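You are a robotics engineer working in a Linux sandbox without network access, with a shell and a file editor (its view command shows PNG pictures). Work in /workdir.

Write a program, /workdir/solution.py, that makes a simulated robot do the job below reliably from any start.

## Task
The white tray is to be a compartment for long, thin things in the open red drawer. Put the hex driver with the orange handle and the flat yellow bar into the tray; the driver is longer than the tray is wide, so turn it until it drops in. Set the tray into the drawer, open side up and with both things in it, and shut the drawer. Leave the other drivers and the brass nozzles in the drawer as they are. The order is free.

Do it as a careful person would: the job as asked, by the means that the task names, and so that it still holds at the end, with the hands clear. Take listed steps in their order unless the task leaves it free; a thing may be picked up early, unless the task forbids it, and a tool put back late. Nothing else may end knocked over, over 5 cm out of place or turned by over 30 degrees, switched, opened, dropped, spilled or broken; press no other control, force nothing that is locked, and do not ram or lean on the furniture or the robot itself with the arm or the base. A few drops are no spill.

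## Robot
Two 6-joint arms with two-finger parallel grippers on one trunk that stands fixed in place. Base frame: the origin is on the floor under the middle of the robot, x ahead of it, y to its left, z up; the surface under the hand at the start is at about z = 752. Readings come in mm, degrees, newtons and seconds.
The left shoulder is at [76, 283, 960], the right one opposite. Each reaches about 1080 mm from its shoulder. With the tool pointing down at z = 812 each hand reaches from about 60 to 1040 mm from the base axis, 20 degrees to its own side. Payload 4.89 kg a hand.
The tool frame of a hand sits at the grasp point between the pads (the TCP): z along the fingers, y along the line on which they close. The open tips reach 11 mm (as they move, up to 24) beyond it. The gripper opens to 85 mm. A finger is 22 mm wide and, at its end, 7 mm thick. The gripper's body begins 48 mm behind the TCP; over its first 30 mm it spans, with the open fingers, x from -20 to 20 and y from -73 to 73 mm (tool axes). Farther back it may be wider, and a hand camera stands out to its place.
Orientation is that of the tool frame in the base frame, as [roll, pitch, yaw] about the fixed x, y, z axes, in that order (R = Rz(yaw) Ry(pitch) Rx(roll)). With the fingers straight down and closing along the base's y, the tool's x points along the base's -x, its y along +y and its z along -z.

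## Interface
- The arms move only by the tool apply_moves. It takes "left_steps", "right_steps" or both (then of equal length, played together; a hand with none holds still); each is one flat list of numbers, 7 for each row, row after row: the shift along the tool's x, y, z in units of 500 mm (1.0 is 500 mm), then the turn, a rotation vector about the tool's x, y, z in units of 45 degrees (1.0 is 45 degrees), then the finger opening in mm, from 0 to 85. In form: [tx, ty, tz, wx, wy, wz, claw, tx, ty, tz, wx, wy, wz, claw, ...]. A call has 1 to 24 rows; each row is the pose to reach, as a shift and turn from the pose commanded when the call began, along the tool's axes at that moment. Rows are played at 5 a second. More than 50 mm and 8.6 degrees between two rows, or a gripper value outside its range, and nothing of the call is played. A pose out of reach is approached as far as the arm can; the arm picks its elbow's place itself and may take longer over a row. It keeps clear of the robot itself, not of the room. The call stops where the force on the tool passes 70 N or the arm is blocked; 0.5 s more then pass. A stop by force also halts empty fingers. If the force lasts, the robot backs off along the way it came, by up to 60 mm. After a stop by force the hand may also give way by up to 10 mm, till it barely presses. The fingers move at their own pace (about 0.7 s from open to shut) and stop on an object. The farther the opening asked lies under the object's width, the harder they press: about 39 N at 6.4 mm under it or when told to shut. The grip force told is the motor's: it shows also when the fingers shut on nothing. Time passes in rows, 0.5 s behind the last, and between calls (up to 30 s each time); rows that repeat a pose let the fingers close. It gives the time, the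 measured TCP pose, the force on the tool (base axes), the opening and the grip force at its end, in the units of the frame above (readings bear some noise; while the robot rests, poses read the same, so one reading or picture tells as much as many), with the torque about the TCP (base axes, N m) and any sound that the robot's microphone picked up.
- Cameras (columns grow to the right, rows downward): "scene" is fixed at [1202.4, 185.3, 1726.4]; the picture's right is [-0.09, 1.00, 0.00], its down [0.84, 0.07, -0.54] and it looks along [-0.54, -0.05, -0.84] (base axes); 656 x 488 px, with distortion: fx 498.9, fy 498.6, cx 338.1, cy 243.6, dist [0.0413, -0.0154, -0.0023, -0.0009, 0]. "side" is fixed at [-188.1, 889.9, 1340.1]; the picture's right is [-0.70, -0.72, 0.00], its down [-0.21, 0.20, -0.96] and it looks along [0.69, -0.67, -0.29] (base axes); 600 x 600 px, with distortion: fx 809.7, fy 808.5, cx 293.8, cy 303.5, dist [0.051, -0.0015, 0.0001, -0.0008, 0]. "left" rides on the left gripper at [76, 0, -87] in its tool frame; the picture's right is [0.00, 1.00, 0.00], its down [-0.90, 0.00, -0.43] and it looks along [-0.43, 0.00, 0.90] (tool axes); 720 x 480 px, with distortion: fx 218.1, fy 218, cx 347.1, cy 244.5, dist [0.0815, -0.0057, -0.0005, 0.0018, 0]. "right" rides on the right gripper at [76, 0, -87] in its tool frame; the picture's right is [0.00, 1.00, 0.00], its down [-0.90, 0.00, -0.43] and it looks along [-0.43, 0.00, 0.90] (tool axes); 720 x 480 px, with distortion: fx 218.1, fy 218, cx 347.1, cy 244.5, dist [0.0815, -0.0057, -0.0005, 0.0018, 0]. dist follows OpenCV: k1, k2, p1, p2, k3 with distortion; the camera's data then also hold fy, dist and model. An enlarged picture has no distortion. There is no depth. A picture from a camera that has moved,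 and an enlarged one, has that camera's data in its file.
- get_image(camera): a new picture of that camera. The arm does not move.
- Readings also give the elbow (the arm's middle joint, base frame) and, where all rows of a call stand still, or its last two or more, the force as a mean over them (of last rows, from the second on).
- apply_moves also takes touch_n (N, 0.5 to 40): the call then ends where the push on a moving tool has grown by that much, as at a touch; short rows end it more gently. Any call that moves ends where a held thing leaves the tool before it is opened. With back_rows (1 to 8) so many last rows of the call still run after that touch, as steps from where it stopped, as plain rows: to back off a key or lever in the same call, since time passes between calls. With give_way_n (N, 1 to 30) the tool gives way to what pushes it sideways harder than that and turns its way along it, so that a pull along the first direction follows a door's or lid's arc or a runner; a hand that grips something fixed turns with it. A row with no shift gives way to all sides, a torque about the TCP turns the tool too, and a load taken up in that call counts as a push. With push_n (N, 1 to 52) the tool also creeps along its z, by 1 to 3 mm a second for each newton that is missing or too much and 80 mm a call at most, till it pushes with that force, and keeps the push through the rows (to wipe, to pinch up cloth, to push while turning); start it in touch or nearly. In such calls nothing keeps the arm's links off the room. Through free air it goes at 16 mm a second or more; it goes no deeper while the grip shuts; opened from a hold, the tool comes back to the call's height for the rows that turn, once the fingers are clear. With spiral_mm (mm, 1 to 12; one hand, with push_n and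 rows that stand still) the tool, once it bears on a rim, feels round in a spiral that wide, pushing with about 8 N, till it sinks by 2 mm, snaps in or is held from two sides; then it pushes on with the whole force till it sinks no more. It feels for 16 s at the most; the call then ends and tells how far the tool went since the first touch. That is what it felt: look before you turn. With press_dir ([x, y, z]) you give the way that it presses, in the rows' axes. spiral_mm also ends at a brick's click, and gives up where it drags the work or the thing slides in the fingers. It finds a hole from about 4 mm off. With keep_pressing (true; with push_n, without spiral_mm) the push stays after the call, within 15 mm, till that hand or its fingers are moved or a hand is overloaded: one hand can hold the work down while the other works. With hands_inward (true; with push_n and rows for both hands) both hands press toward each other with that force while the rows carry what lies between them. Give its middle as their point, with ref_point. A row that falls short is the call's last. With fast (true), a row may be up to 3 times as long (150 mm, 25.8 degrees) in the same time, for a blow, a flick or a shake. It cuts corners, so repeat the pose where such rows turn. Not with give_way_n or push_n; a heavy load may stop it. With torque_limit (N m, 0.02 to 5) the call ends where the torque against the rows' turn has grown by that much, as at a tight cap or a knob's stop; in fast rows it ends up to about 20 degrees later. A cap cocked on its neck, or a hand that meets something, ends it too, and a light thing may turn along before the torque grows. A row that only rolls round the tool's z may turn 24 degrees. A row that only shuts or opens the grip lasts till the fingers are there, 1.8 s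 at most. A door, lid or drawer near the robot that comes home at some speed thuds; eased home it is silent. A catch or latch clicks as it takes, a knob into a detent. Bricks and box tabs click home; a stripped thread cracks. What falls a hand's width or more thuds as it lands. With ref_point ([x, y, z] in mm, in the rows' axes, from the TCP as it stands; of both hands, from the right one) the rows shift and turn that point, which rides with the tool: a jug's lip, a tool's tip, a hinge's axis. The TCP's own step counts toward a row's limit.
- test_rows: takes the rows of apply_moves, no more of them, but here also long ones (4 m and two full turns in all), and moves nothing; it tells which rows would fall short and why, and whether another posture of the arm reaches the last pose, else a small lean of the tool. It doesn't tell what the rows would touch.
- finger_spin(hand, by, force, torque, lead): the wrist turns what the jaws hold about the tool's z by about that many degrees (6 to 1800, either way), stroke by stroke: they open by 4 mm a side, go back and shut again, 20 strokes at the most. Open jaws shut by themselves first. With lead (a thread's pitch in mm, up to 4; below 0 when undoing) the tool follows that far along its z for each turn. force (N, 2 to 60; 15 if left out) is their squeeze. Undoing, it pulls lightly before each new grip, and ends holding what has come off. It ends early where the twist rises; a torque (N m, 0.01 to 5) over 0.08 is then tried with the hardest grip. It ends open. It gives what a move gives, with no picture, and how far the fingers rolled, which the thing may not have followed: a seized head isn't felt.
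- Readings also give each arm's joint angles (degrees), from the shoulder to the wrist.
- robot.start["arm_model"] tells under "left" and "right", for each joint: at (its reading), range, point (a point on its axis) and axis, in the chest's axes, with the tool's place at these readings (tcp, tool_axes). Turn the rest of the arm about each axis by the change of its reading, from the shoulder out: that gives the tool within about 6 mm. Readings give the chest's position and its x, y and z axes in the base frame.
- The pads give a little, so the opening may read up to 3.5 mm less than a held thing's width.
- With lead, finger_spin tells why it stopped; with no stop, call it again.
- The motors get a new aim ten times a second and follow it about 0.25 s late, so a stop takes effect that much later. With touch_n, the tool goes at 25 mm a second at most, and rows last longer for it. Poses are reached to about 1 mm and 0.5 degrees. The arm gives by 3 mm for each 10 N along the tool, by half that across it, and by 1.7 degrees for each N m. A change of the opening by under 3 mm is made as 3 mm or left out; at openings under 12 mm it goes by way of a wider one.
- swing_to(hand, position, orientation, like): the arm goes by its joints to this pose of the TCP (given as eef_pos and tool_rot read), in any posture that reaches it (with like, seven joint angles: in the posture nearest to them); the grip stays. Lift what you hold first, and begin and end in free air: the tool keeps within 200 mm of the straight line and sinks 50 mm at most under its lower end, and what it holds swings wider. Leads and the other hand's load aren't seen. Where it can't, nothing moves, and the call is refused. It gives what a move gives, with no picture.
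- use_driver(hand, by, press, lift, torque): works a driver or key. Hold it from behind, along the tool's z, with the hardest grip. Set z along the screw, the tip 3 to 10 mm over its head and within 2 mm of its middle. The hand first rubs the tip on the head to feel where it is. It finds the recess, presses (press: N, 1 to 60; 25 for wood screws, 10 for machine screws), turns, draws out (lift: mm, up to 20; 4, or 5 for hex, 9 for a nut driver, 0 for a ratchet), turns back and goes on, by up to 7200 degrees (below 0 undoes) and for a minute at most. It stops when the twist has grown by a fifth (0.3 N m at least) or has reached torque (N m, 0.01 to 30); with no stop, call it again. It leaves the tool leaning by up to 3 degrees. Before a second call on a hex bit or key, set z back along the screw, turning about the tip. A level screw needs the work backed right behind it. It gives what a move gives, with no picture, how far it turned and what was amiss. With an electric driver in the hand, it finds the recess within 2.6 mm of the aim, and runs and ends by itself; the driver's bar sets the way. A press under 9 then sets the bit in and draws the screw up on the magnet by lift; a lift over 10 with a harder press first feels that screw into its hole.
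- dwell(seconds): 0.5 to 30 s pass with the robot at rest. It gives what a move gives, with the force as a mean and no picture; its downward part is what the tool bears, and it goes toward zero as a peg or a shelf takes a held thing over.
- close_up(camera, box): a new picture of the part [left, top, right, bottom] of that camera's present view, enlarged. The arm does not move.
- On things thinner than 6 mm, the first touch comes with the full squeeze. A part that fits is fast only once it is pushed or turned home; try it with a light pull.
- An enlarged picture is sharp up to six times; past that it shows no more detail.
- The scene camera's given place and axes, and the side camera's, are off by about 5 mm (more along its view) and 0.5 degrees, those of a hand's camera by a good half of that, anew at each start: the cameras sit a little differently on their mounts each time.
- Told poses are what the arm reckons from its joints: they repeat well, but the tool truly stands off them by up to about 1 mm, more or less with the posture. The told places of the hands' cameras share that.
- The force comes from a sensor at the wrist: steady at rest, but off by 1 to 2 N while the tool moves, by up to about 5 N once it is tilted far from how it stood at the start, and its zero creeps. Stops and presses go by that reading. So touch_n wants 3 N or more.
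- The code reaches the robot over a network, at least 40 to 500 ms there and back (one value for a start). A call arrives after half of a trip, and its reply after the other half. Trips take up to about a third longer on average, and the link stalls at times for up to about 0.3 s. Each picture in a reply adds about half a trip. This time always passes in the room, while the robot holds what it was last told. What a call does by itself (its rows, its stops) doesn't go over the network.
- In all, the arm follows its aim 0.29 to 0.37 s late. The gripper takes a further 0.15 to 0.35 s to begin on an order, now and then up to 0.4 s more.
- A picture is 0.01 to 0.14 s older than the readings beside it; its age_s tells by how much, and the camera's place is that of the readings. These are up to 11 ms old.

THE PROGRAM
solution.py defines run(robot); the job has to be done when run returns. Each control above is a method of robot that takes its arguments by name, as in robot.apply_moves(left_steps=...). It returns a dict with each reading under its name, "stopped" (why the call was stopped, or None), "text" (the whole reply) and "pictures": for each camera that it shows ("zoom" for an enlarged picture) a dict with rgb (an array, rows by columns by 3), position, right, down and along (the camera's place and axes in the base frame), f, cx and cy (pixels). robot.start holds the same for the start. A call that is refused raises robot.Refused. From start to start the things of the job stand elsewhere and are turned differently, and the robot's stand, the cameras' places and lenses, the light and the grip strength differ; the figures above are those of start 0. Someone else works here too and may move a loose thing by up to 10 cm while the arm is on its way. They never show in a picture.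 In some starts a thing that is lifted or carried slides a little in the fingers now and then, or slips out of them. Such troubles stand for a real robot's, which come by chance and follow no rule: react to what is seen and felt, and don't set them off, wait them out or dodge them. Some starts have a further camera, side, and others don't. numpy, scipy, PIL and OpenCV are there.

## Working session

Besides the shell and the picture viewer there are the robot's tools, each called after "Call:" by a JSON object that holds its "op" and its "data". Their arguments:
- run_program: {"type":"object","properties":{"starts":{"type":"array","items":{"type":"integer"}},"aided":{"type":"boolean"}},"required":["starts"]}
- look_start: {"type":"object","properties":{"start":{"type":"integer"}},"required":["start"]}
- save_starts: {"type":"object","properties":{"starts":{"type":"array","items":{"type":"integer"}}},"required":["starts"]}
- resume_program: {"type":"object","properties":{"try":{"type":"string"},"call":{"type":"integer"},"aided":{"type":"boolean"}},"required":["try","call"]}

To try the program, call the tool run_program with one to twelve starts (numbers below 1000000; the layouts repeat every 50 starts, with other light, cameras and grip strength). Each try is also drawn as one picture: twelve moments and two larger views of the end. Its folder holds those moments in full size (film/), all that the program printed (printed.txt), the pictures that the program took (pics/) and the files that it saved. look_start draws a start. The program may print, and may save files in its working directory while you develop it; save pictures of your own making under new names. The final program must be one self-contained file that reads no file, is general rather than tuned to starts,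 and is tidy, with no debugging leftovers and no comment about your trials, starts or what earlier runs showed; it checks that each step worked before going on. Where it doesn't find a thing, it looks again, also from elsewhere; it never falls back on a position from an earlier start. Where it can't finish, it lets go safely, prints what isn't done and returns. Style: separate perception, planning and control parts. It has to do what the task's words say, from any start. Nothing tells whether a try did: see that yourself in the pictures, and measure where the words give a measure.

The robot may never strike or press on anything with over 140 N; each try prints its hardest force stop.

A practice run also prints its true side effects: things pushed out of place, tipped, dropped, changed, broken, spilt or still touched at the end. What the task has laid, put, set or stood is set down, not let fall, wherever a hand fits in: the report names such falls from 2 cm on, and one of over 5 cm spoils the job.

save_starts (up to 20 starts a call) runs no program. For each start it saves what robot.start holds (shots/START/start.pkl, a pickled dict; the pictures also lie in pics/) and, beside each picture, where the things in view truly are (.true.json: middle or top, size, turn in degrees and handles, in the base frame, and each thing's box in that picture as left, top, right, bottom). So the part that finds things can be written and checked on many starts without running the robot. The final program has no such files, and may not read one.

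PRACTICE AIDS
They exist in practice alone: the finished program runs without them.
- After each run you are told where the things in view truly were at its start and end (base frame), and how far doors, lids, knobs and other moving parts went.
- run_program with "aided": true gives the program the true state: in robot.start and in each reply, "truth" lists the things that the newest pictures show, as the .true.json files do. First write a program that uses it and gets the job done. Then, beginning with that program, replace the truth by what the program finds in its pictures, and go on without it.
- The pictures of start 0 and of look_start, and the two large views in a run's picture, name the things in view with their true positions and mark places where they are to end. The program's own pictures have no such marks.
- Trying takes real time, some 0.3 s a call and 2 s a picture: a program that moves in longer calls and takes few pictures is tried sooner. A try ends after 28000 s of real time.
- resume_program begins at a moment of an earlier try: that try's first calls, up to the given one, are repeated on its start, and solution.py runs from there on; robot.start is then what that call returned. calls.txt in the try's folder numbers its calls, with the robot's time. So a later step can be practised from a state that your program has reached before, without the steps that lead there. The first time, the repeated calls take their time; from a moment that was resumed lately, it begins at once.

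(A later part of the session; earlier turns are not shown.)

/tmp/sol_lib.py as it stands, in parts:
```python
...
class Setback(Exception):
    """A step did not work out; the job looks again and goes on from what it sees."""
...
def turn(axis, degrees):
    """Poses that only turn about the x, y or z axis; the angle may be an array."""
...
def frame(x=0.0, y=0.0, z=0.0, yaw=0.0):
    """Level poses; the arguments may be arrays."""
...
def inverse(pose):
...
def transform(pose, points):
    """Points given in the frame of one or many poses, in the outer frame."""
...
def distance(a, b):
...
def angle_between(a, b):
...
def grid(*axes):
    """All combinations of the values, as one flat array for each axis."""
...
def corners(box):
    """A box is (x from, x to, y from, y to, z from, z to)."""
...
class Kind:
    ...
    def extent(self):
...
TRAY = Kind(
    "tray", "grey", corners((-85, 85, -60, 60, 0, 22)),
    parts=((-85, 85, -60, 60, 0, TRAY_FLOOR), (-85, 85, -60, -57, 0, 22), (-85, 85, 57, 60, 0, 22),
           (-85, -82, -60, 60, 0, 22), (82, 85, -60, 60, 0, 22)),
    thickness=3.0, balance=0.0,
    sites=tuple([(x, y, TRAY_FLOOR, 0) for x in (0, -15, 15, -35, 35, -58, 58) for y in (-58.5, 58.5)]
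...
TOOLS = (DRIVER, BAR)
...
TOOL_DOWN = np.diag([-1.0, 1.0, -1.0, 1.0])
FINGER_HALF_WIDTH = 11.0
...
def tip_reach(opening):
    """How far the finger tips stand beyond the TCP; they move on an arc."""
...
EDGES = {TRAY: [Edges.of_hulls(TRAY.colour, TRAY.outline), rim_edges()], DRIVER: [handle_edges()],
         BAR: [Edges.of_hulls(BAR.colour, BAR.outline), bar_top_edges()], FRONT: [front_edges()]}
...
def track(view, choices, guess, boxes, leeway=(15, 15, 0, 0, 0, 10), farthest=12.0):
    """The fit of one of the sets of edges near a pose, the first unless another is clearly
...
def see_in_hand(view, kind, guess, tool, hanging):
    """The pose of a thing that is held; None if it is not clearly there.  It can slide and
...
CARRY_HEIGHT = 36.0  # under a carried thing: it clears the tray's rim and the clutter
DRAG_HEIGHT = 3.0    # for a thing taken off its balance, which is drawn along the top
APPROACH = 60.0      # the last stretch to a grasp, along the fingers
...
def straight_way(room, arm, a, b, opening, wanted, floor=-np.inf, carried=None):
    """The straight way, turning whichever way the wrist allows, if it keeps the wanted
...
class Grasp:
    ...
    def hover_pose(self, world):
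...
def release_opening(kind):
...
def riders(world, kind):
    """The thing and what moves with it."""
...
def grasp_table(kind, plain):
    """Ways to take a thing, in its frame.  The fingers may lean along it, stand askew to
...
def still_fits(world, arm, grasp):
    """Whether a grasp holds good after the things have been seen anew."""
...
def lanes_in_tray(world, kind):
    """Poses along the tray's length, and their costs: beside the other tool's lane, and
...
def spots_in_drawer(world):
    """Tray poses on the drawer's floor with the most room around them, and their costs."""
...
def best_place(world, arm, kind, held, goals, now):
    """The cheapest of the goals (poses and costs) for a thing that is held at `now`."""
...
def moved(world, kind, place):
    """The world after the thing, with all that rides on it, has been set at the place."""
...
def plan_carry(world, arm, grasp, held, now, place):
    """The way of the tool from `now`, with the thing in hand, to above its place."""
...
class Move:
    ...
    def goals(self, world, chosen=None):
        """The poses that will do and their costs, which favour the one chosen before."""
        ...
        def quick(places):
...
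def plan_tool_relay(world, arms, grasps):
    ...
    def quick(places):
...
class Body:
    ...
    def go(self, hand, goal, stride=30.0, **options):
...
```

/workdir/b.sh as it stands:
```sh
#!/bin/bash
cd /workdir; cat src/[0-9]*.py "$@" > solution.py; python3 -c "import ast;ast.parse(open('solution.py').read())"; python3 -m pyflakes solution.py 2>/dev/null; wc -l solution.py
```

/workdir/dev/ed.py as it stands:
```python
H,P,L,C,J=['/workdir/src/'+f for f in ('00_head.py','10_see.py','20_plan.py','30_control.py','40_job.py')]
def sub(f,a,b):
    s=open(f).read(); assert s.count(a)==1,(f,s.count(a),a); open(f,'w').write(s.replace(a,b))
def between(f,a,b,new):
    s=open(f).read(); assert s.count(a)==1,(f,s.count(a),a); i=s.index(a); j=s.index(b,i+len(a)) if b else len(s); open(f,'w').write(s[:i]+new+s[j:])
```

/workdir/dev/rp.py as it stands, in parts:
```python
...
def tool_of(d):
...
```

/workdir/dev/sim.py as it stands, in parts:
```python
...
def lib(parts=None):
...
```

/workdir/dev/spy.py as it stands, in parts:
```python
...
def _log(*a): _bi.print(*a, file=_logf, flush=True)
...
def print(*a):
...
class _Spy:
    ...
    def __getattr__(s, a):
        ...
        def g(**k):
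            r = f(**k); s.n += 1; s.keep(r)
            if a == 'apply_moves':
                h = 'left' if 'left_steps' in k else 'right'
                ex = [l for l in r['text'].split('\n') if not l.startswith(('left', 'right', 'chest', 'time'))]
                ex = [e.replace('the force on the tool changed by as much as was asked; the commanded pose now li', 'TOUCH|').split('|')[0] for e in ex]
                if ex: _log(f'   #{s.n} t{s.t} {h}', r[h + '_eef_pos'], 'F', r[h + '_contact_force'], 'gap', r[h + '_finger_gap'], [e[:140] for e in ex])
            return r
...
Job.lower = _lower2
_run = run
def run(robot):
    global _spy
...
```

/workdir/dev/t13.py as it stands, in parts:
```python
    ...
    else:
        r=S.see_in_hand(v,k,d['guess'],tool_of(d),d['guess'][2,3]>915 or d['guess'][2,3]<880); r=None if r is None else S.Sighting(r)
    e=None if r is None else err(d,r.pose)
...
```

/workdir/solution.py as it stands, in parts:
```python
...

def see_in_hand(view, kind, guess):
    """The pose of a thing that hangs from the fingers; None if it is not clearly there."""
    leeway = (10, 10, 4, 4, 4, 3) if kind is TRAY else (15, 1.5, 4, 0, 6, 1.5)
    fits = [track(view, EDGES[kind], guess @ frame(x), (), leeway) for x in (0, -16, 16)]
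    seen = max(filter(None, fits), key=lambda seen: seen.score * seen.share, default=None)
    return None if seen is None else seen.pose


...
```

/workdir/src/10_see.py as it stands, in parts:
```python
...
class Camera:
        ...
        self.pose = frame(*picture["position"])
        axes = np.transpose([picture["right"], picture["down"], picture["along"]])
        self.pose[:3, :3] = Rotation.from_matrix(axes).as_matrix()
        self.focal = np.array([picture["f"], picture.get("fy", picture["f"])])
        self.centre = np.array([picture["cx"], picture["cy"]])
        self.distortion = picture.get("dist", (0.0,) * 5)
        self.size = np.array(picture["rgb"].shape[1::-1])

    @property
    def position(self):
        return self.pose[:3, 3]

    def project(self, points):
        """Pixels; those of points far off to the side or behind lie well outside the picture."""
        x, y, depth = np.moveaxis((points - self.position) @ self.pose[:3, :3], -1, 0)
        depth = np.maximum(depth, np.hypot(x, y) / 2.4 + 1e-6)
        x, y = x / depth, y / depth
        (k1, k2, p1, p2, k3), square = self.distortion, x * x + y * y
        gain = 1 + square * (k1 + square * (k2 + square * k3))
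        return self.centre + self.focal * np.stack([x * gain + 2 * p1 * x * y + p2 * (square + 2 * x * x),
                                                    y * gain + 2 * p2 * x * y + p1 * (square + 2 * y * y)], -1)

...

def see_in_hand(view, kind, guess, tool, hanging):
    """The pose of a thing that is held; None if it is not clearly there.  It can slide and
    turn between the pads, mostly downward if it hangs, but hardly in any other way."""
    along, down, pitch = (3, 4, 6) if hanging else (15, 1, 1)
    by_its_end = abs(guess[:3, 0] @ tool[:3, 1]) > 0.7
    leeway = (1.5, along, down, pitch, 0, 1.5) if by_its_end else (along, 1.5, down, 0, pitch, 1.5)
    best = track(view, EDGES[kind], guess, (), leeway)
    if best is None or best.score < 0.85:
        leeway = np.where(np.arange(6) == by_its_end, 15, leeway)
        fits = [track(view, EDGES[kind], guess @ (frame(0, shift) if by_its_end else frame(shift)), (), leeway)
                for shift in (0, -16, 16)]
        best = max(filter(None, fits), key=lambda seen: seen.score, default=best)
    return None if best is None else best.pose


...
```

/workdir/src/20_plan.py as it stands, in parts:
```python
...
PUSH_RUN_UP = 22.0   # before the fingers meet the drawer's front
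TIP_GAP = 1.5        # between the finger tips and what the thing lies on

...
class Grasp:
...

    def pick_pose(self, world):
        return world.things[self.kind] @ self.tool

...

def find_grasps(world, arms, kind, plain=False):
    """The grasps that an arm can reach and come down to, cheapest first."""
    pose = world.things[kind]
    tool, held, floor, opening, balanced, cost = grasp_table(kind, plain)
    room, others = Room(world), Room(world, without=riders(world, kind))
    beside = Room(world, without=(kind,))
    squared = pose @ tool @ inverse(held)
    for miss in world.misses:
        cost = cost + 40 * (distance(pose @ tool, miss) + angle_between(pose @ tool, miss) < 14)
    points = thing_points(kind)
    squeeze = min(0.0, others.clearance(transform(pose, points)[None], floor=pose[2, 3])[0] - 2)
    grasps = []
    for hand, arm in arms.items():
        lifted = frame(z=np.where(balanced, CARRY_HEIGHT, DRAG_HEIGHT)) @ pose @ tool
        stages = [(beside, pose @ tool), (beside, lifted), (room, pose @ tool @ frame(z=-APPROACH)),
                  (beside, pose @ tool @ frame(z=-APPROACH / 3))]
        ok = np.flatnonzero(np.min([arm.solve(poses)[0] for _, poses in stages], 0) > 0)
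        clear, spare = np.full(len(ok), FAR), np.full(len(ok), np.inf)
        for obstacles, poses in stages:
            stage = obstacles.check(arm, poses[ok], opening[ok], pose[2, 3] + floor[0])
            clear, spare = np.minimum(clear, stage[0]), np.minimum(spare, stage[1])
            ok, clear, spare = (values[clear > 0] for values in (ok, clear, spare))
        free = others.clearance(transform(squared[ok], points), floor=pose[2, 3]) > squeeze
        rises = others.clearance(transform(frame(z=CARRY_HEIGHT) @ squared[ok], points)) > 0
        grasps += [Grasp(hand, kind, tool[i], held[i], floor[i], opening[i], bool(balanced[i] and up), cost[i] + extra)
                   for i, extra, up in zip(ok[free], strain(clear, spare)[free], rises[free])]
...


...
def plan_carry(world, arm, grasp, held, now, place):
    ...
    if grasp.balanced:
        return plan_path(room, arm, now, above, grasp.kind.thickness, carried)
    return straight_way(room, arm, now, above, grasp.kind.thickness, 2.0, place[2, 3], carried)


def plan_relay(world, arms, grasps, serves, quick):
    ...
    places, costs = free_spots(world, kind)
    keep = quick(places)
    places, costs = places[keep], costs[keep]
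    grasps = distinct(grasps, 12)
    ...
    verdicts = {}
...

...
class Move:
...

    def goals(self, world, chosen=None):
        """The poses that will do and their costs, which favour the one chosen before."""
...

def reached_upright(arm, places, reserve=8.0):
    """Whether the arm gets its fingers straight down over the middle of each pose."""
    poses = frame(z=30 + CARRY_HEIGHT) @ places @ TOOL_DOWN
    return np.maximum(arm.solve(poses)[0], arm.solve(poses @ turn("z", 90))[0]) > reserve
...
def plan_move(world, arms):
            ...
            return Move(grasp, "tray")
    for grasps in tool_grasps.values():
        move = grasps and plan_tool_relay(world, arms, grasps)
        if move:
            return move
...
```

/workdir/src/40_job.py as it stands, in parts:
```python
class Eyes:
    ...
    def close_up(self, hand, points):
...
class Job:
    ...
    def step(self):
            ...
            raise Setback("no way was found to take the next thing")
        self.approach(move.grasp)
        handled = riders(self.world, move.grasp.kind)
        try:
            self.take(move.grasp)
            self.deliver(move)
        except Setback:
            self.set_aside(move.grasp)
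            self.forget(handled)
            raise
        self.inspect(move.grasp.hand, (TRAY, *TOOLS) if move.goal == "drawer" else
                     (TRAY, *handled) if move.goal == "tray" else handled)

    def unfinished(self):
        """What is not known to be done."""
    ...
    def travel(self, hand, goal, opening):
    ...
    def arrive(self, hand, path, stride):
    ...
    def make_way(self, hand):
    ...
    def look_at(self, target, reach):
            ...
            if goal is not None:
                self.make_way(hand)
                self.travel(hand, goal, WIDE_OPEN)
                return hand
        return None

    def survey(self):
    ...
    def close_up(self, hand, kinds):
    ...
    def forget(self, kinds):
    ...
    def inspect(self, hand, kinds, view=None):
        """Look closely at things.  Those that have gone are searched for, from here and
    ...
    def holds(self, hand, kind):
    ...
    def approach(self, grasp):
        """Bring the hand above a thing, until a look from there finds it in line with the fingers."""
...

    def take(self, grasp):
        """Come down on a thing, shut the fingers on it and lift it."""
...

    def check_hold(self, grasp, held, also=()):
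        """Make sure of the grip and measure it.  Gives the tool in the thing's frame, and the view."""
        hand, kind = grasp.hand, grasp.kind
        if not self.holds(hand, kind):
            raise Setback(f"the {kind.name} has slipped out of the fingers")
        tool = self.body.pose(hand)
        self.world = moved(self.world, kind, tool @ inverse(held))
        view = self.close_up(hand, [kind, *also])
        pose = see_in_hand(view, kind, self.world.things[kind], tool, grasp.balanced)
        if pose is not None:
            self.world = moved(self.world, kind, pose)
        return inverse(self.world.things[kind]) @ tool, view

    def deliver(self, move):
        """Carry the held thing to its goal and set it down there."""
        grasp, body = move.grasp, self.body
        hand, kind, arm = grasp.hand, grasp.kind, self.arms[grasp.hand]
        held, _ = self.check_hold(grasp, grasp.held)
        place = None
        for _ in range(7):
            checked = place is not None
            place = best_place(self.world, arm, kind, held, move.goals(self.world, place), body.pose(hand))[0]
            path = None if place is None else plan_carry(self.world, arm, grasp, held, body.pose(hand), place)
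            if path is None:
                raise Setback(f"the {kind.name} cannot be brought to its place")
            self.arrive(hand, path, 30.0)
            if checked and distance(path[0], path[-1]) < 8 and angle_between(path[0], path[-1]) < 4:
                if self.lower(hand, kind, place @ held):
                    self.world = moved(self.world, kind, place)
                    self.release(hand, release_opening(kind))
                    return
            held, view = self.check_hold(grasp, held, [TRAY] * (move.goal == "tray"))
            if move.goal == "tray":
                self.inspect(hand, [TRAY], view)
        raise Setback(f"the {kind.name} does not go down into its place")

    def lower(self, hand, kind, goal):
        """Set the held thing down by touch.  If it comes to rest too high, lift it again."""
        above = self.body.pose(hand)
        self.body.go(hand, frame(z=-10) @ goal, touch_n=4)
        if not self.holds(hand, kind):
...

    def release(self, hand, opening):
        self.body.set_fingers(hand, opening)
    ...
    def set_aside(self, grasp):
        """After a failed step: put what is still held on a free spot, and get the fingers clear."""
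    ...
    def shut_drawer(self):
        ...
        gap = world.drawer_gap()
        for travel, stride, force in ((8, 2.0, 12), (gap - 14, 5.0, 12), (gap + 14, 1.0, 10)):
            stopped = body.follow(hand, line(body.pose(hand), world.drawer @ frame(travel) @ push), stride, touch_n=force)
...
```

```bash
cd /workdir/dev; cat > /tmp/e.py <<'E'
from ed import *
between(P,'def see_in_hand(','''

# =====''','''def see_in_hand(view, kind, guess):
    """The pose of a thing that hangs from the fingers; None if it is not clearly there.
    It can slide and turn between the pads, but hardly in any other way."""
    fits = [track(view, EDGES[kind], guess @ frame(x), (), (12, 1.5, 4, 0, 6, 1.5)) for x in (0, -16, 16)]
    seen = max(filter(None, fits), key=lambda seen: seen.score * seen.share, default=None)
    return None if seen is None else seen.pose
''')
sub('/workdir/dev/t13.py',",tool_of(d),d['guess'][2,3]>915 or d['guess'][2,3]<880)",")")
between(J,'    def check_hold(','    def release(','''    def check_hold(self, grasp, held, also=()):
        """Make sure of the grip and measure it.  Gives the tool in the thing's frame, and the view."""
        hand, kind = grasp.hand, grasp.kind
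        if not self.holds(hand, kind):
            raise Setback(f"the {kind.name} has slipped out of the fingers")
        tool = self.body.pose(hand)
        self.world = moved(self.world, kind, tool @ inverse(held))
        if not grasp.balanced:
            return held, None
        view = self.close_up(hand, [kind, *also])
        pose = see_in_hand(view, kind, self.world.things[kind])
        if pose is not None:
            self.world = moved(self.world, kind, pose)
        return inverse(self.world.things[kind]) @ tool, view

    def deliver(self, move):
        """Carry the held thing to its goal and set it down there."""
        grasp, body = move.grasp, self.body
        hand, kind, arm = grasp.hand, grasp.kind, self.arms[grasp.hand]
        held, _ = self.check_hold(grasp, grasp.held)
        place, blocked = None, []
        for _ in range(8):
            checked = place is not None
            place = best_place(self.world, arm, kind, held, move.goals(self.world, place, blocked), body.pose(hand))[0]
            path = None if place is None else plan_carry(self.world, arm, grasp, held, body.pose(hand), place)
            if path is None:
                raise Setback(f"the {kind.name} cannot be brought to its place")
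            self.arrive(hand, path, 30.0)
            if checked and distance(path[0], path[-1]) < 8 and angle_between(path[0], path[-1]) < 4:
                if self.lower(hand, kind, place @ held, slack=min(7 + 4 * len(blocked), 15)):
                    self.world = moved(self.world, kind, place)
                    self.release(hand, release_opening(kind))
                    return
                blocked.append(place)
            held, view = self.check_hold(grasp, held, [TRAY] * (move.goal == "tray"))
            if move.goal == "tray":
                self.inspect(hand, [TRAY], view)
        raise Setback(f"the {kind.name} does not go down into its place")

    def lower(self, hand, kind, goal, slack):
        """Set the held thing down by touch.  If it comes to rest too high, lift it again."""
        above = self.body.pose(hand)
        self.body.go(hand, frame(z=-10) @ goal, touch_n=4)
        if not self.holds(hand, kind):
            raise Setback(f"the {kind.name} has slipped out of the fingers")
        if self.body.pose(hand)[2, 3] < goal[2, 3] + slack:
            return True
        self.body.go(hand, above, 12.0)
        return False

    def draw_out(self, move):
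        """Pin a tool under the shut finger tips and slide it to its spot."""
        grasp, body = move.grasp, self.body
        hand, contact = grasp.hand, grasp.pick_pose(self.world)
        place = move.spots[0][0]
        body.go(hand, frame(z=PIN_RUN_UP) @ contact, touch_n=6)
        body.go(hand, frame(z=-5) @ contact, 2.0, touch_n=3)
        if distance(body.pose(hand), contact) < 3.5:
            body.go(hand, frame(*(place - self.world.things[grasp.kind])[:3, 3]) @ body.pose(hand), 6.0,
                    push_n=6, press_dir=(-contact[2, :3]).tolist())
            self.world.things[grasp.kind] = place
        else:
            self.world.misses.append(contact)
        body.go(hand, frame(z=PIN_RUN_UP) @ body.pose(hand), 12.0)
        body.go(hand, body.pose(hand) @ frame(z=-APPROACH), 15.0)

''')
between(J,'        self.approach(move.grasp)','    def unfinished','''        handled = riders(self.world, move.grasp.kind)
        self.approach(move.grasp)
        if move.grasp.pins:
            self.draw_out(move)
        else:
            self.transfer(move)
        self.inspect(move.grasp.hand, (TRAY, *TOOLS) if move.goal == "drawer" else
                     (TRAY, *handled) if move.goal == "tray" else handled)

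''')
sub(J,'''    def take(self, grasp):''','''    def transfer(self, move):
        """Take a thing and deliver it.  If that fails, it has to be looked for anew."""
        handled = riders(self.world, move.grasp.kind)
        try:
            self.take(move.grasp)
            self.deliver(move)
        except Setback:
            self.set_aside(move.grasp)
            self.forget(handled)
            raise

    def take(self, grasp):''')
sub(J,'''        self.make_way(hand)
        for _ in range(4):
            self.travel(hand, grasp.hover_pose(self.world), grasp.opening)
            self.inspect(hand, riders(self.world, kind))
            if not still_fits(self.world, self.arms[hand], grasp):''','''        handled = riders(self.world, kind)
        self.make_way(hand)
        for _ in range(4):
            self.travel(hand, grasp.hover_pose(self.world), grasp.opening)
            self.inspect(hand, handled)
            if riders(self.world, kind) != handled or not still_fits(self.world, self.arms[hand], grasp):''')
sub(L,'''TIP_GAP = 1.5 ''','''PIN_RUN_UP = 10.0    # above a tool that is to be pinned
TIP_GAP = 1.5 ''')
sub(L,'''    def pick_pose(self, world):''','''    @property
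    def pins(self):
        """The fingers stay shut, and only press on the thing's top."""
        return self.opening == 0

    def pick_pose(self, world):''')
sub(L,'''def find_grasps(world, arms, kind, plain=False):
    """The grasps that an arm can reach and come down to, cheapest first."""
    pose = world.things[kind]
    tool, held, floor, opening, balanced, cost = grasp_table(kind, plain)
''','''def pin_table(kind):
    """Ways to press an edge of the shut finger tips on a tool's top, laid out like grasps."""
    x, heading, lean = grid([site[0] for site in kind.sites], np.arange(0, 360, 15), (-20, 20, -32, 32, -44, 44, -56, 56))
    tool = (frame(x, 0, kind.extent[5], heading) @ TOOL_DOWN @ turn("y", lean)
            @ frame(FINGER_HALF_WIDTH * np.sign(lean), 0, -tip_reach(0)))
    nothing = np.zeros(len(x))
    return tool, tool, nothing, nothing, nothing > 0, 0.3 * np.abs(lean) + 0.2 * np.abs(x - kind.balance)


def find_grasps(world, arms, kind, plain=False, pin=False):
    """The grasps that an arm can reach and come down to, cheapest first."""
    pose = world.things[kind]
    tool, held, floor, opening, balanced, cost = pin_table(kind) if pin else grasp_table(kind, plain)
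''')
sub(L,'''        lifted = frame(z=np.where(balanced, CARRY_HEIGHT, DRAG_HEIGHT)) @ pose @ tool
''','''        lifted = frame(z=np.where(balanced, CARRY_HEIGHT, PIN_RUN_UP if pin else DRAG_HEIGHT)) @ pose @ tool
''')
sub(L,'''    return straight_way(room, arm, now, above, grasp.kind.thickness, 2.0, place[2, 3], carried)''',
'''    return straight_way(room, arm, now, above, min(grasp.opening, grasp.kind.thickness), 2.0, place[2, 3], carried)''')
sub(L,'''    keep = quick(places)
''','''    keep = quick(places) & (angle_between(places, world.things[kind]) < (15 if grasps[0].pins else np.inf))
''')
between(L,'''    def goals(self''','''

def reached_upright''','''    def goals(self, world, chosen=None, blocked=()):
        """The poses that will do, and their costs.  These favour the one chosen before,
        unless the thing would not go down there."""
        places, cost = self.spots or (lanes_in_tray(world, self.grasp.kind) if self.goal == "tray"
                                      else spots_in_drawer(world))
        if chosen is not None:
            cost = cost + np.minimum(2 * distance(places, chosen) + angle_between(places, chosen), 25)
        for place in blocked[1:]:
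            cost = cost + 5 * np.maximum(12 - distance(places, place), 0)
        return places, cost
''')
sub(L,'''    for grasps in tool_grasps.values():
        move = grasps and plan_tool_relay(world, arms, grasps)
''','''    pins = (find_grasps(world, arms, kind, pin=True) for kind in tool_grasps)
    for grasps in itertools.chain(tool_grasps.values(), pins):
        move = grasps and plan_tool_relay(world, arms, grasps)
''')
E
PYTHONPATH=. python3 /tmp/e.py; python3 - <<'E'
from sim import *
S=lib('02')
t,*_=S.pin_table(S.BAR)
tips=S.corners((-11,11,-7,7,S.tip_reach(0),S.tip_reach(0)))
print(S.transform(t[:4],tips)[...,2].min(1), S.tip_reach(0))
E
python3 sim.py 6 9 26
```

```text
[10. 10. 10. 10.] 24.034028589551085
6 True
   left driver tilt 0 skew 0 cant 0 at [-24.   0.] open 37 bal 1 cost 0 -> tray [717.  66.] yaw 37 c 3 paths 40 18 t 1.3
   left bar tilt 44 skew 0 cant 0 at [32. -8.] open 0 bal 0 cost 19 -> bench [ 806. -163.] yaw 28 c 12 paths 79 11 t 1.1
   right bar tilt 24 skew 0 cant 0 at [4. 0.] open 34 bal 1 cost 12 -> tray [742.  32.] yaw 37 c 11 paths 46 27 t 1.0
   right tray tilt 0 skew 0 cant 0 at [ 0. 58.] open 21 bal 1 cost 9 -> drawer [505. 228.] yaw 102 c 61 paths 42 54 t 2.1
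9 True
   left tray tilt 24 skew 0 cant 0 at [-11.  58.] open 21 bal 1 cost 23 -> bench [856.  62.] yaw -13 c 21 paths 60 19 t 1.3
   left driver tilt 0 skew 0 cant 0 at [-24.   0.] open 37 bal 1 cost 0 -> tray [860.  79.] yaw -13 c 1 paths 45 31 t 0.6
   right bar tilt 56 skew 0 cant 0 at [37.  2.] open 0 bal 0 cost 28 -> bench [ 856. -113.] yaw 174 c 29 paths 88 25 t 0.6
   right bar tilt 12 skew 0 cant 0 at [-2.  0.] open 34 bal 1 cost 6 -> tray [850.  38.] yaw 167 c 11 paths 76 20 t 0.8
   left tray tilt 0 skew 0 cant 0 at [ 0. 58.] open 21 bal 1 cost 12 -> drawer [545.  94.] yaw -78 c 61 paths 49 54 t 1.6
26 True
   left driver tilt 0 skew 0 cant 0 at [-24.   0.] open 37 bal 1 cost 0 -> tray [723.  27.] yaw -96 c 1 paths 44 45 t 2.1
   right bar tilt 44 skew 0 cant 0 at [-41.  -8.] open 0 bal 0 cost 22 -> bench [ 776. -213.] yaw 70 c 10 paths 51 9 t 1.9
   right bar tilt 12 skew 0 cant 0 at [12.  0.] open 34 bal 1 cost 17 -> tray [681.  32.] yaw 84 c 11 paths 51 35 t 1.9
   right tray tilt 0 skew 0 cant 0 at [  0. -58.] open 21 bal 1 cost 9 -> drawer [445. 194.] yaw 102 c 58 paths 52 60 t 3.8
```

```bash
cd /workdir; for d in runs/01[01]*; do echo "$d $(grep -a 'bench \[' $d/log.txt | tail -1 | sed 's/.*bench//') $(grep -a TOUCH $d/log.txt | tail -1 | cut -c1-190)"; done
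```

```text
runs/010_start0  [675.7  18.7]    #88 t190.3 left [659.4, 19.0, 864.3] F [-2.4, -1.3, 1.4] gap 0.0 ['stopped in row 6 (left hand): TOUCH']
runs/010_start1  [675.4  18.8]    #84 t208.3 left [658.9, 19.4, 864.6] F [-1.1, -0.9, 1.1] gap 0.0 ['stopped in row 6 (left hand): TOUCH']
runs/010_start2  [627.7 -33.7]    #94 t195.9 left [608.7, -34.1, 864.7] F [-1.9, 0.6, 0.7] gap 0.0 ['stopped in row 4 (left hand): TOUCH']
runs/010_start3  [627.3 -34.9]    #98 t222.9 left [608.8, -34.9, 864.5] F [-0.3, -0.3, 0.5] gap 0.0 ['stopped in row 5 (left hand): TOUCH']
runs/010_start4  [674.1  18.1]    #68 t140.9 left [659.4, 18.4, 864.9] F [-0.3, 1.1, -1.3] gap 0.0 ['stopped in row 8 (left hand): TOUCH']
runs/010_start5  [675.5 -84. ]    #69 t155.5 left [659.0, -83.3, 864.3] F [-2.6, -1.4, 0.6] gap 0.0 ['stopped in row 7 (left hand): TOUCH']
runs/010_start7  [674.7  17.2]    #66 t136.7 left [659.1, 17.8, 864.6] F [-1.8, 0.1, 0.0] gap 0.0 ['stopped in row 9 (left hand): TOUCH']
runs/010_start8  [623.8 -80.6]    #87 t179.9 left [609.0, -80.4, 864.3] F [-1.9, -0.3, -0.5] gap 0.0 ['stopped in row 8 (left hand): TOUCH']
runs/011_start10  [724.3 -30.6]    #95 t202.8 left [708.3, -30.4, 864.7] F [-2.5, -1.5, -0.7] gap 0.0 ['stopped in row 7 (left hand): TOUCH']
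runs/011_start11  [673.  -29.5]    #167 t304.6 left [659.2, -29.8, 864.8] F [-1.6, 0.0, 0.4] gap 0.0 ['stopped in row 10 (left hand): TOUCH']
runs/011_start12  [728.1  15.1]    #85 t210.8 left [709.0, 15.8, 864.7] F [-3.3, 0.7, 0.1] gap 0.0 ['stopped in row 3 (left hand): TOUCH']
runs/011_start13  [671.4 -32.9]    #66 t168.1 left [658.6, -33.1, 864.4] F [-3.4, 0.5, 0.0] gap 0.0 ['stopped in row 11 (left hand): TOUCH']
runs/011_start14  [679.1 -34.7]    #90 t222.9 left [658.6, -34.8, 864.5] F [-1.4, 0.2, 0.6] gap 0.0 ['stopped in row 16 (left hand): TOUCH']
runs/011_start15  [574.3 -29.3]    #75 t174.0 right [558.9, -29.3, 864.8] F [-2.9, 0.9, -0.3] gap 0.0 ['stopped in row 7 (right hand): TOUCH']
runs/011_start16  [675.9 -35.3]    #93 t186.4 left [659.2, -36.0, 864.5] F [-4.0, -1.0, -0.4] gap 0.0 ['stopped in row 6 (left hand): TOUCH']
runs/011_start17  [624.9 -32.5]    #69 t156.1 left [608.8, -32.9, 864.7] F [-0.5, -0.3, -1.0] gap 0.0 ['stopped in row 7 (left hand): TOUCH']
runs/011_start18  [674.1 -31. ]    #67 t145.7 left [658.9, -31.1, 864.5] F [-1.4, -1.0, -0.9] gap 0.0 ['stopped in row 7 (left hand): TOUCH']
runs/011_start19  [673.7 -29.9]    #64 t151.2 left [659.2, -30.0, 864.9] F [-0.8, -0.7, 0.0] gap 0.0 ['stopped in row 9 (left hand): TOUCH']
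```

```bash
cd /workdir; sed -i 's/((8, 2.0, 12), (gap - 14, 5.0, 12), (gap + 14, 1.0, 10))/((8, 2.0, 12), (gap - 22, 5.0, 12), (gap + 14, 1.0, 10))/' src/40_job.py; python3 - <<'E'
import sys; sys.path.insert(0,'dev')
from ed import *
s=open('/workdir/dev/spy.py').read()
s=s.replace("_run = run\n","""_draw = Job.draw_out
def _draw2(s, move):
    _log('   draw from', s.world.things[move.grasp.kind][:3, 3], 'to', move.spots[0][0][:3, 3], 'contact', move.grasp.pick_pose(s.world)[:3, 3]); return _draw(s, move)
Job.draw_out = _draw2
_run = run
""").replace("if ex: _log(","if ex or 'push_n' in k: _log(")
open('/workdir/dev/spy.py','w').write(s)
E
./b.sh dev/spy.py
```

```text
1903 solution.py
```

Call:
{"op": "run_program", "data": {"starts": [6,9,26], "aided": true}}

```text
start 6: the program ran to its end; ended at 172 s after 82 calls; force stops 0; side effects: none; picture: runs/012_start6/film.png
truly, at the start (base frame, mm): hex driver middle [719.0, 183.0, 910.0], turned -2.0 degrees; white sorting tray top [727.0, 52.0, 903.0], turned 37.0 degrees; test bar middle [885.0, -172.0, 905.0], turned 28.0 degrees; sorting tray middle [727.0, 52.0, 911.0], turned 37.0 degrees; inside of the third island drawer top [544.0, 117.0, 752.0], turned -90.0 degrees; third island drawer middle [486.0, 117.0, 784.0], slid to 300.0 (shut 0.0, open 312.0); brass nozzle middle [498.0, -93.0, 762.0], turned -77.0 degrees; brass nozzle middle [497.0, -57.0, 762.0], turned -104.0 degrees; brass nozzle middle [498.0, -3.0, 762.0], turned -84.0 degrees; brass nozzle middle [499.0, 36.0, 762.0], turned -76.0 degrees
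truly, at the end (base frame, mm): hex driver middle [814.0, 237.0, 765.0], turned 101.0 degrees; test bar middle [772.0, 227.0, 760.0], turned 101.0 degrees; sorting tray middle [797.0, 234.0, 763.0], turned 102.0 degrees; third island drawer middle [786.0, 117.0, 784.0], slid to -0.0 (shut 0.0, open 312.0)
truly, parts that move: third island drawer slides from 0 (shut) to 312 (open) mm: 300 at the start, -0 to 300 on the way, -0 at the end; white printer model dial turns from 0 (shut) to 60 (open) degrees: -0 at the start, -0 to -0 on the way, -0 at the end; white printer print head slides from -90 (shut) to 90 (open) mm: 0 at the start, 0 to 0 on the way, 0 at the end; white printer gantry slides from -100 (shut) to 10 (open) mm: -0 at the start, -0 to -0 on the way, -0 at the end; third pull-out board slides from 0 (shut) to 300 (open) mm: 0 at the start, 0 to 0 on the way, 0 at the end; white printer bed carriage slides from -50 (shut) to 30 (open) mm: -0 at the start, -0 to -0 on the way, -0 at the end; white printer home button slides from 0 (shut) to 3 (open) mm: -0 at the start, -0 to -0 on the way, -0 at the end; white printer load and eject button slides from 0 (shut) to 3 (open) mm: -0 at the start, -0 to -0 on the way, -0 at the end
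Setback: the fingers missed the bar.
Done: both things lie in the tray, the tray is in the drawer, and the drawer is shut.
calls 82 time 171.9 cpu 21

start 9: the program ran to its end; ended at 628 s after 231 calls; force stops 0; side effects: none; picture: runs/012_start9/film.png
truly, at the start (base frame, mm): hex driver middle [820.0, 318.0, 910.0], turned -1.0 degrees; white sorting tray top [988.0, 26.0, 903.0], turned -13.0 degrees; test bar middle [1045.0, -111.0, 905.0], turned 174.0 degrees; sorting tray middle [988.0, 26.0, 911.0], turned -13.0 degrees; inside of the third island drawer top [594.0, -33.0, 752.0], turned -90.0 degrees; third island drawer middle [536.0, -33.0, 784.0], slid to 300.0 (shut 0.0, open 312.0); brass nozzle middle [548.0, -243.0, 762.0], turned -77.0 degrees; brass nozzle middle [547.0, -207.0, 762.0], turned -104.0 degrees; brass nozzle middle [548.0, -153.0, 762.0], turned -84.0 degrees; brass nozzle middle [549.0, -114.0, 762.0], turned -76.0 degrees; printed cube middle [980.0, 295.0, 914.0], turned 0.0 degrees; brass nozzle middle [548.0, -60.0, 762.0], turned -97.0 degrees
truly, at the end (base frame, mm): hex driver middle [842.0, 61.0, 765.0], turned -78.0 degrees; test bar middle [882.0, 71.0, 760.0], turned 102.0 degrees; sorting tray middle [858.0, 63.0, 763.0], turned -78.0 degrees; third island drawer middle [836.0, -33.0, 784.0], slid to -0.0 (shut 0.0, open 312.0)
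truly, parts that move: third island drawer slides from 0 (shut) to 312 (open) mm: 300 at the start, -0 to 300 on the way, -0 at the end; white printer gantry slides from -100 (shut) to 10 (open) mm: -0 at the start, -0 to -0 on the way, -0 at the end; white printer model dial turns from 0 (shut) to 60 (open) degrees: -0 at the start, -0 to -0 on the way, -0 at the end; white printer bed carriage slides from -50 (shut) to 30 (open) mm: -0 at the start, -0 to -0 on the way, -0 at the end; third pull-out board slides from 0 (shut) to 300 (open) mm: 0 at the start, 0 to 0 on the way, 0 at the end; second island drawer slides from 0 (shut) to 312 (open) mm: 0 at the start, 0 to 0 on the way, 0 at the end; second pull-out board slides from 0 (shut) to 300 (open) mm: 0 at the start, 0 to 0 on the way, 0 at the end; white printer print head slides from -90 (shut) to 90 (open) mm: 0 at the start, 0 to 0 on the way, 0 at the end
Setback: no way was found to take the next thing.
Setback: no way was found to take the next thing.
Setback: no way was found to take the next thing.
Setback: no way was found to take the next thing.
Setback: no way was found to take the next thing.
Done: both things lie in the tray, the tray is in the drawer, and the drawer is shut.
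calls 231 time 627.9 cpu 159

start 26: the program ran to its end; ended at 178 s after 92 calls; force stops 0; side effects: none; picture: runs/012_start26/film.png
truly, at the start (base frame, mm): hex driver middle [700.0, 377.0, 910.0], turned -81.0 degrees; white sorting tray top [706.0, 29.0, 903.0], turned 84.0 degrees; test bar middle [798.0, -273.0, 905.0], turned 70.0 degrees; sorting tray middle [706.0, 29.0, 911.0], turned 84.0 degrees; inside of the third island drawer top [494.0, 67.0, 752.0], turned -90.0 degrees; third island drawer middle [436.0, 67.0, 784.0], slid to 300.0 (shut 0.0, open 312.0); brass nozzle middle [448.0, -143.0, 762.0], turned -77.0 degrees; brass nozzle middle [447.0, -107.0, 762.0], turned -104.0 degrees; brass nozzle middle [448.0, -53.0, 762.0], turned -84.0 degrees; brass nozzle middle [449.0, -14.0, 762.0], turned -76.0 degrees; hex driver middle [547.0, 182.0, 762.0], turned -77.0 degrees; white printer model dial middle [915.0, -175.0, 940.0], turned to -0.0 degrees (shut 0.0, open 60.0); brass nozzle middle [448.0, 40.0, 762.0], turned -97.0 degrees
truly, at the end (base frame, mm): hex driver middle [439.0, 169.0, 765.0], turned -78.0 degrees; white sorting tray top [456.0, 172.0, 755.0], turned 102.0 degrees; test bar middle [481.0, 179.0, 760.0], turned 102.0 degrees; sorting tray middle [456.0, 172.0, 763.0], turned 102.0 degrees; inside of the third island drawer top [494.0, 67.0, 752.0], turned -90.0 degrees; third island drawer middle [436.0, 67.0, 784.0], slid to 299.9 (shut 0.0, open 312.0)
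truly, parts that move: third island drawer slides from 0 (shut) to 312 (open) mm: 300 at the start, 299.9 to 300 on the way, 299.9 at the end; white printer model dial turns from 0 (shut) to 60 (open) degrees: -0 at the start, -0 to -0 on the way, -0 at the end; white printer print head slides from -90 (shut) to 90 (open) mm: 0 at the start, 0 to 0 on the way, 0 at the end; white printer gantry slides from -100 (shut) to 10 (open) mm: -0 at the start, -0 to -0 on the way, -0 at the end; white printer bed carriage slides from -50 (shut) to 30 (open) mm: -0 at the start, -0 to -0 on the way, -0 at the end; fourth island drawer slides from 0 (shut) to 312 (open) mm: 0 at the start, 0 to 0 on the way, 0 at the end; white printer home button slides from 0 (shut) to 3 (open) mm: -0 at the start, -0 to -0 on the way, -0 at the end; white printer load and eject button slides from 0 (shut) to 3 (open) mm: -0 at the start, -0 to -0 on the way, -0 at the end
Setback: the left hand did not get through (stopped in row 6 (left hand): the held thing left the tool; the commanded pose is now the measured one).
Setback: the left hand has no free way.
Setback: the left hand has no free way.
Setback: the left hand has no free way.
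Setback: the left hand has no free way.
Gave up: too many steps have failed. Not done: the drawer is not shut.
calls 92 time 177.7 cpu 28
```

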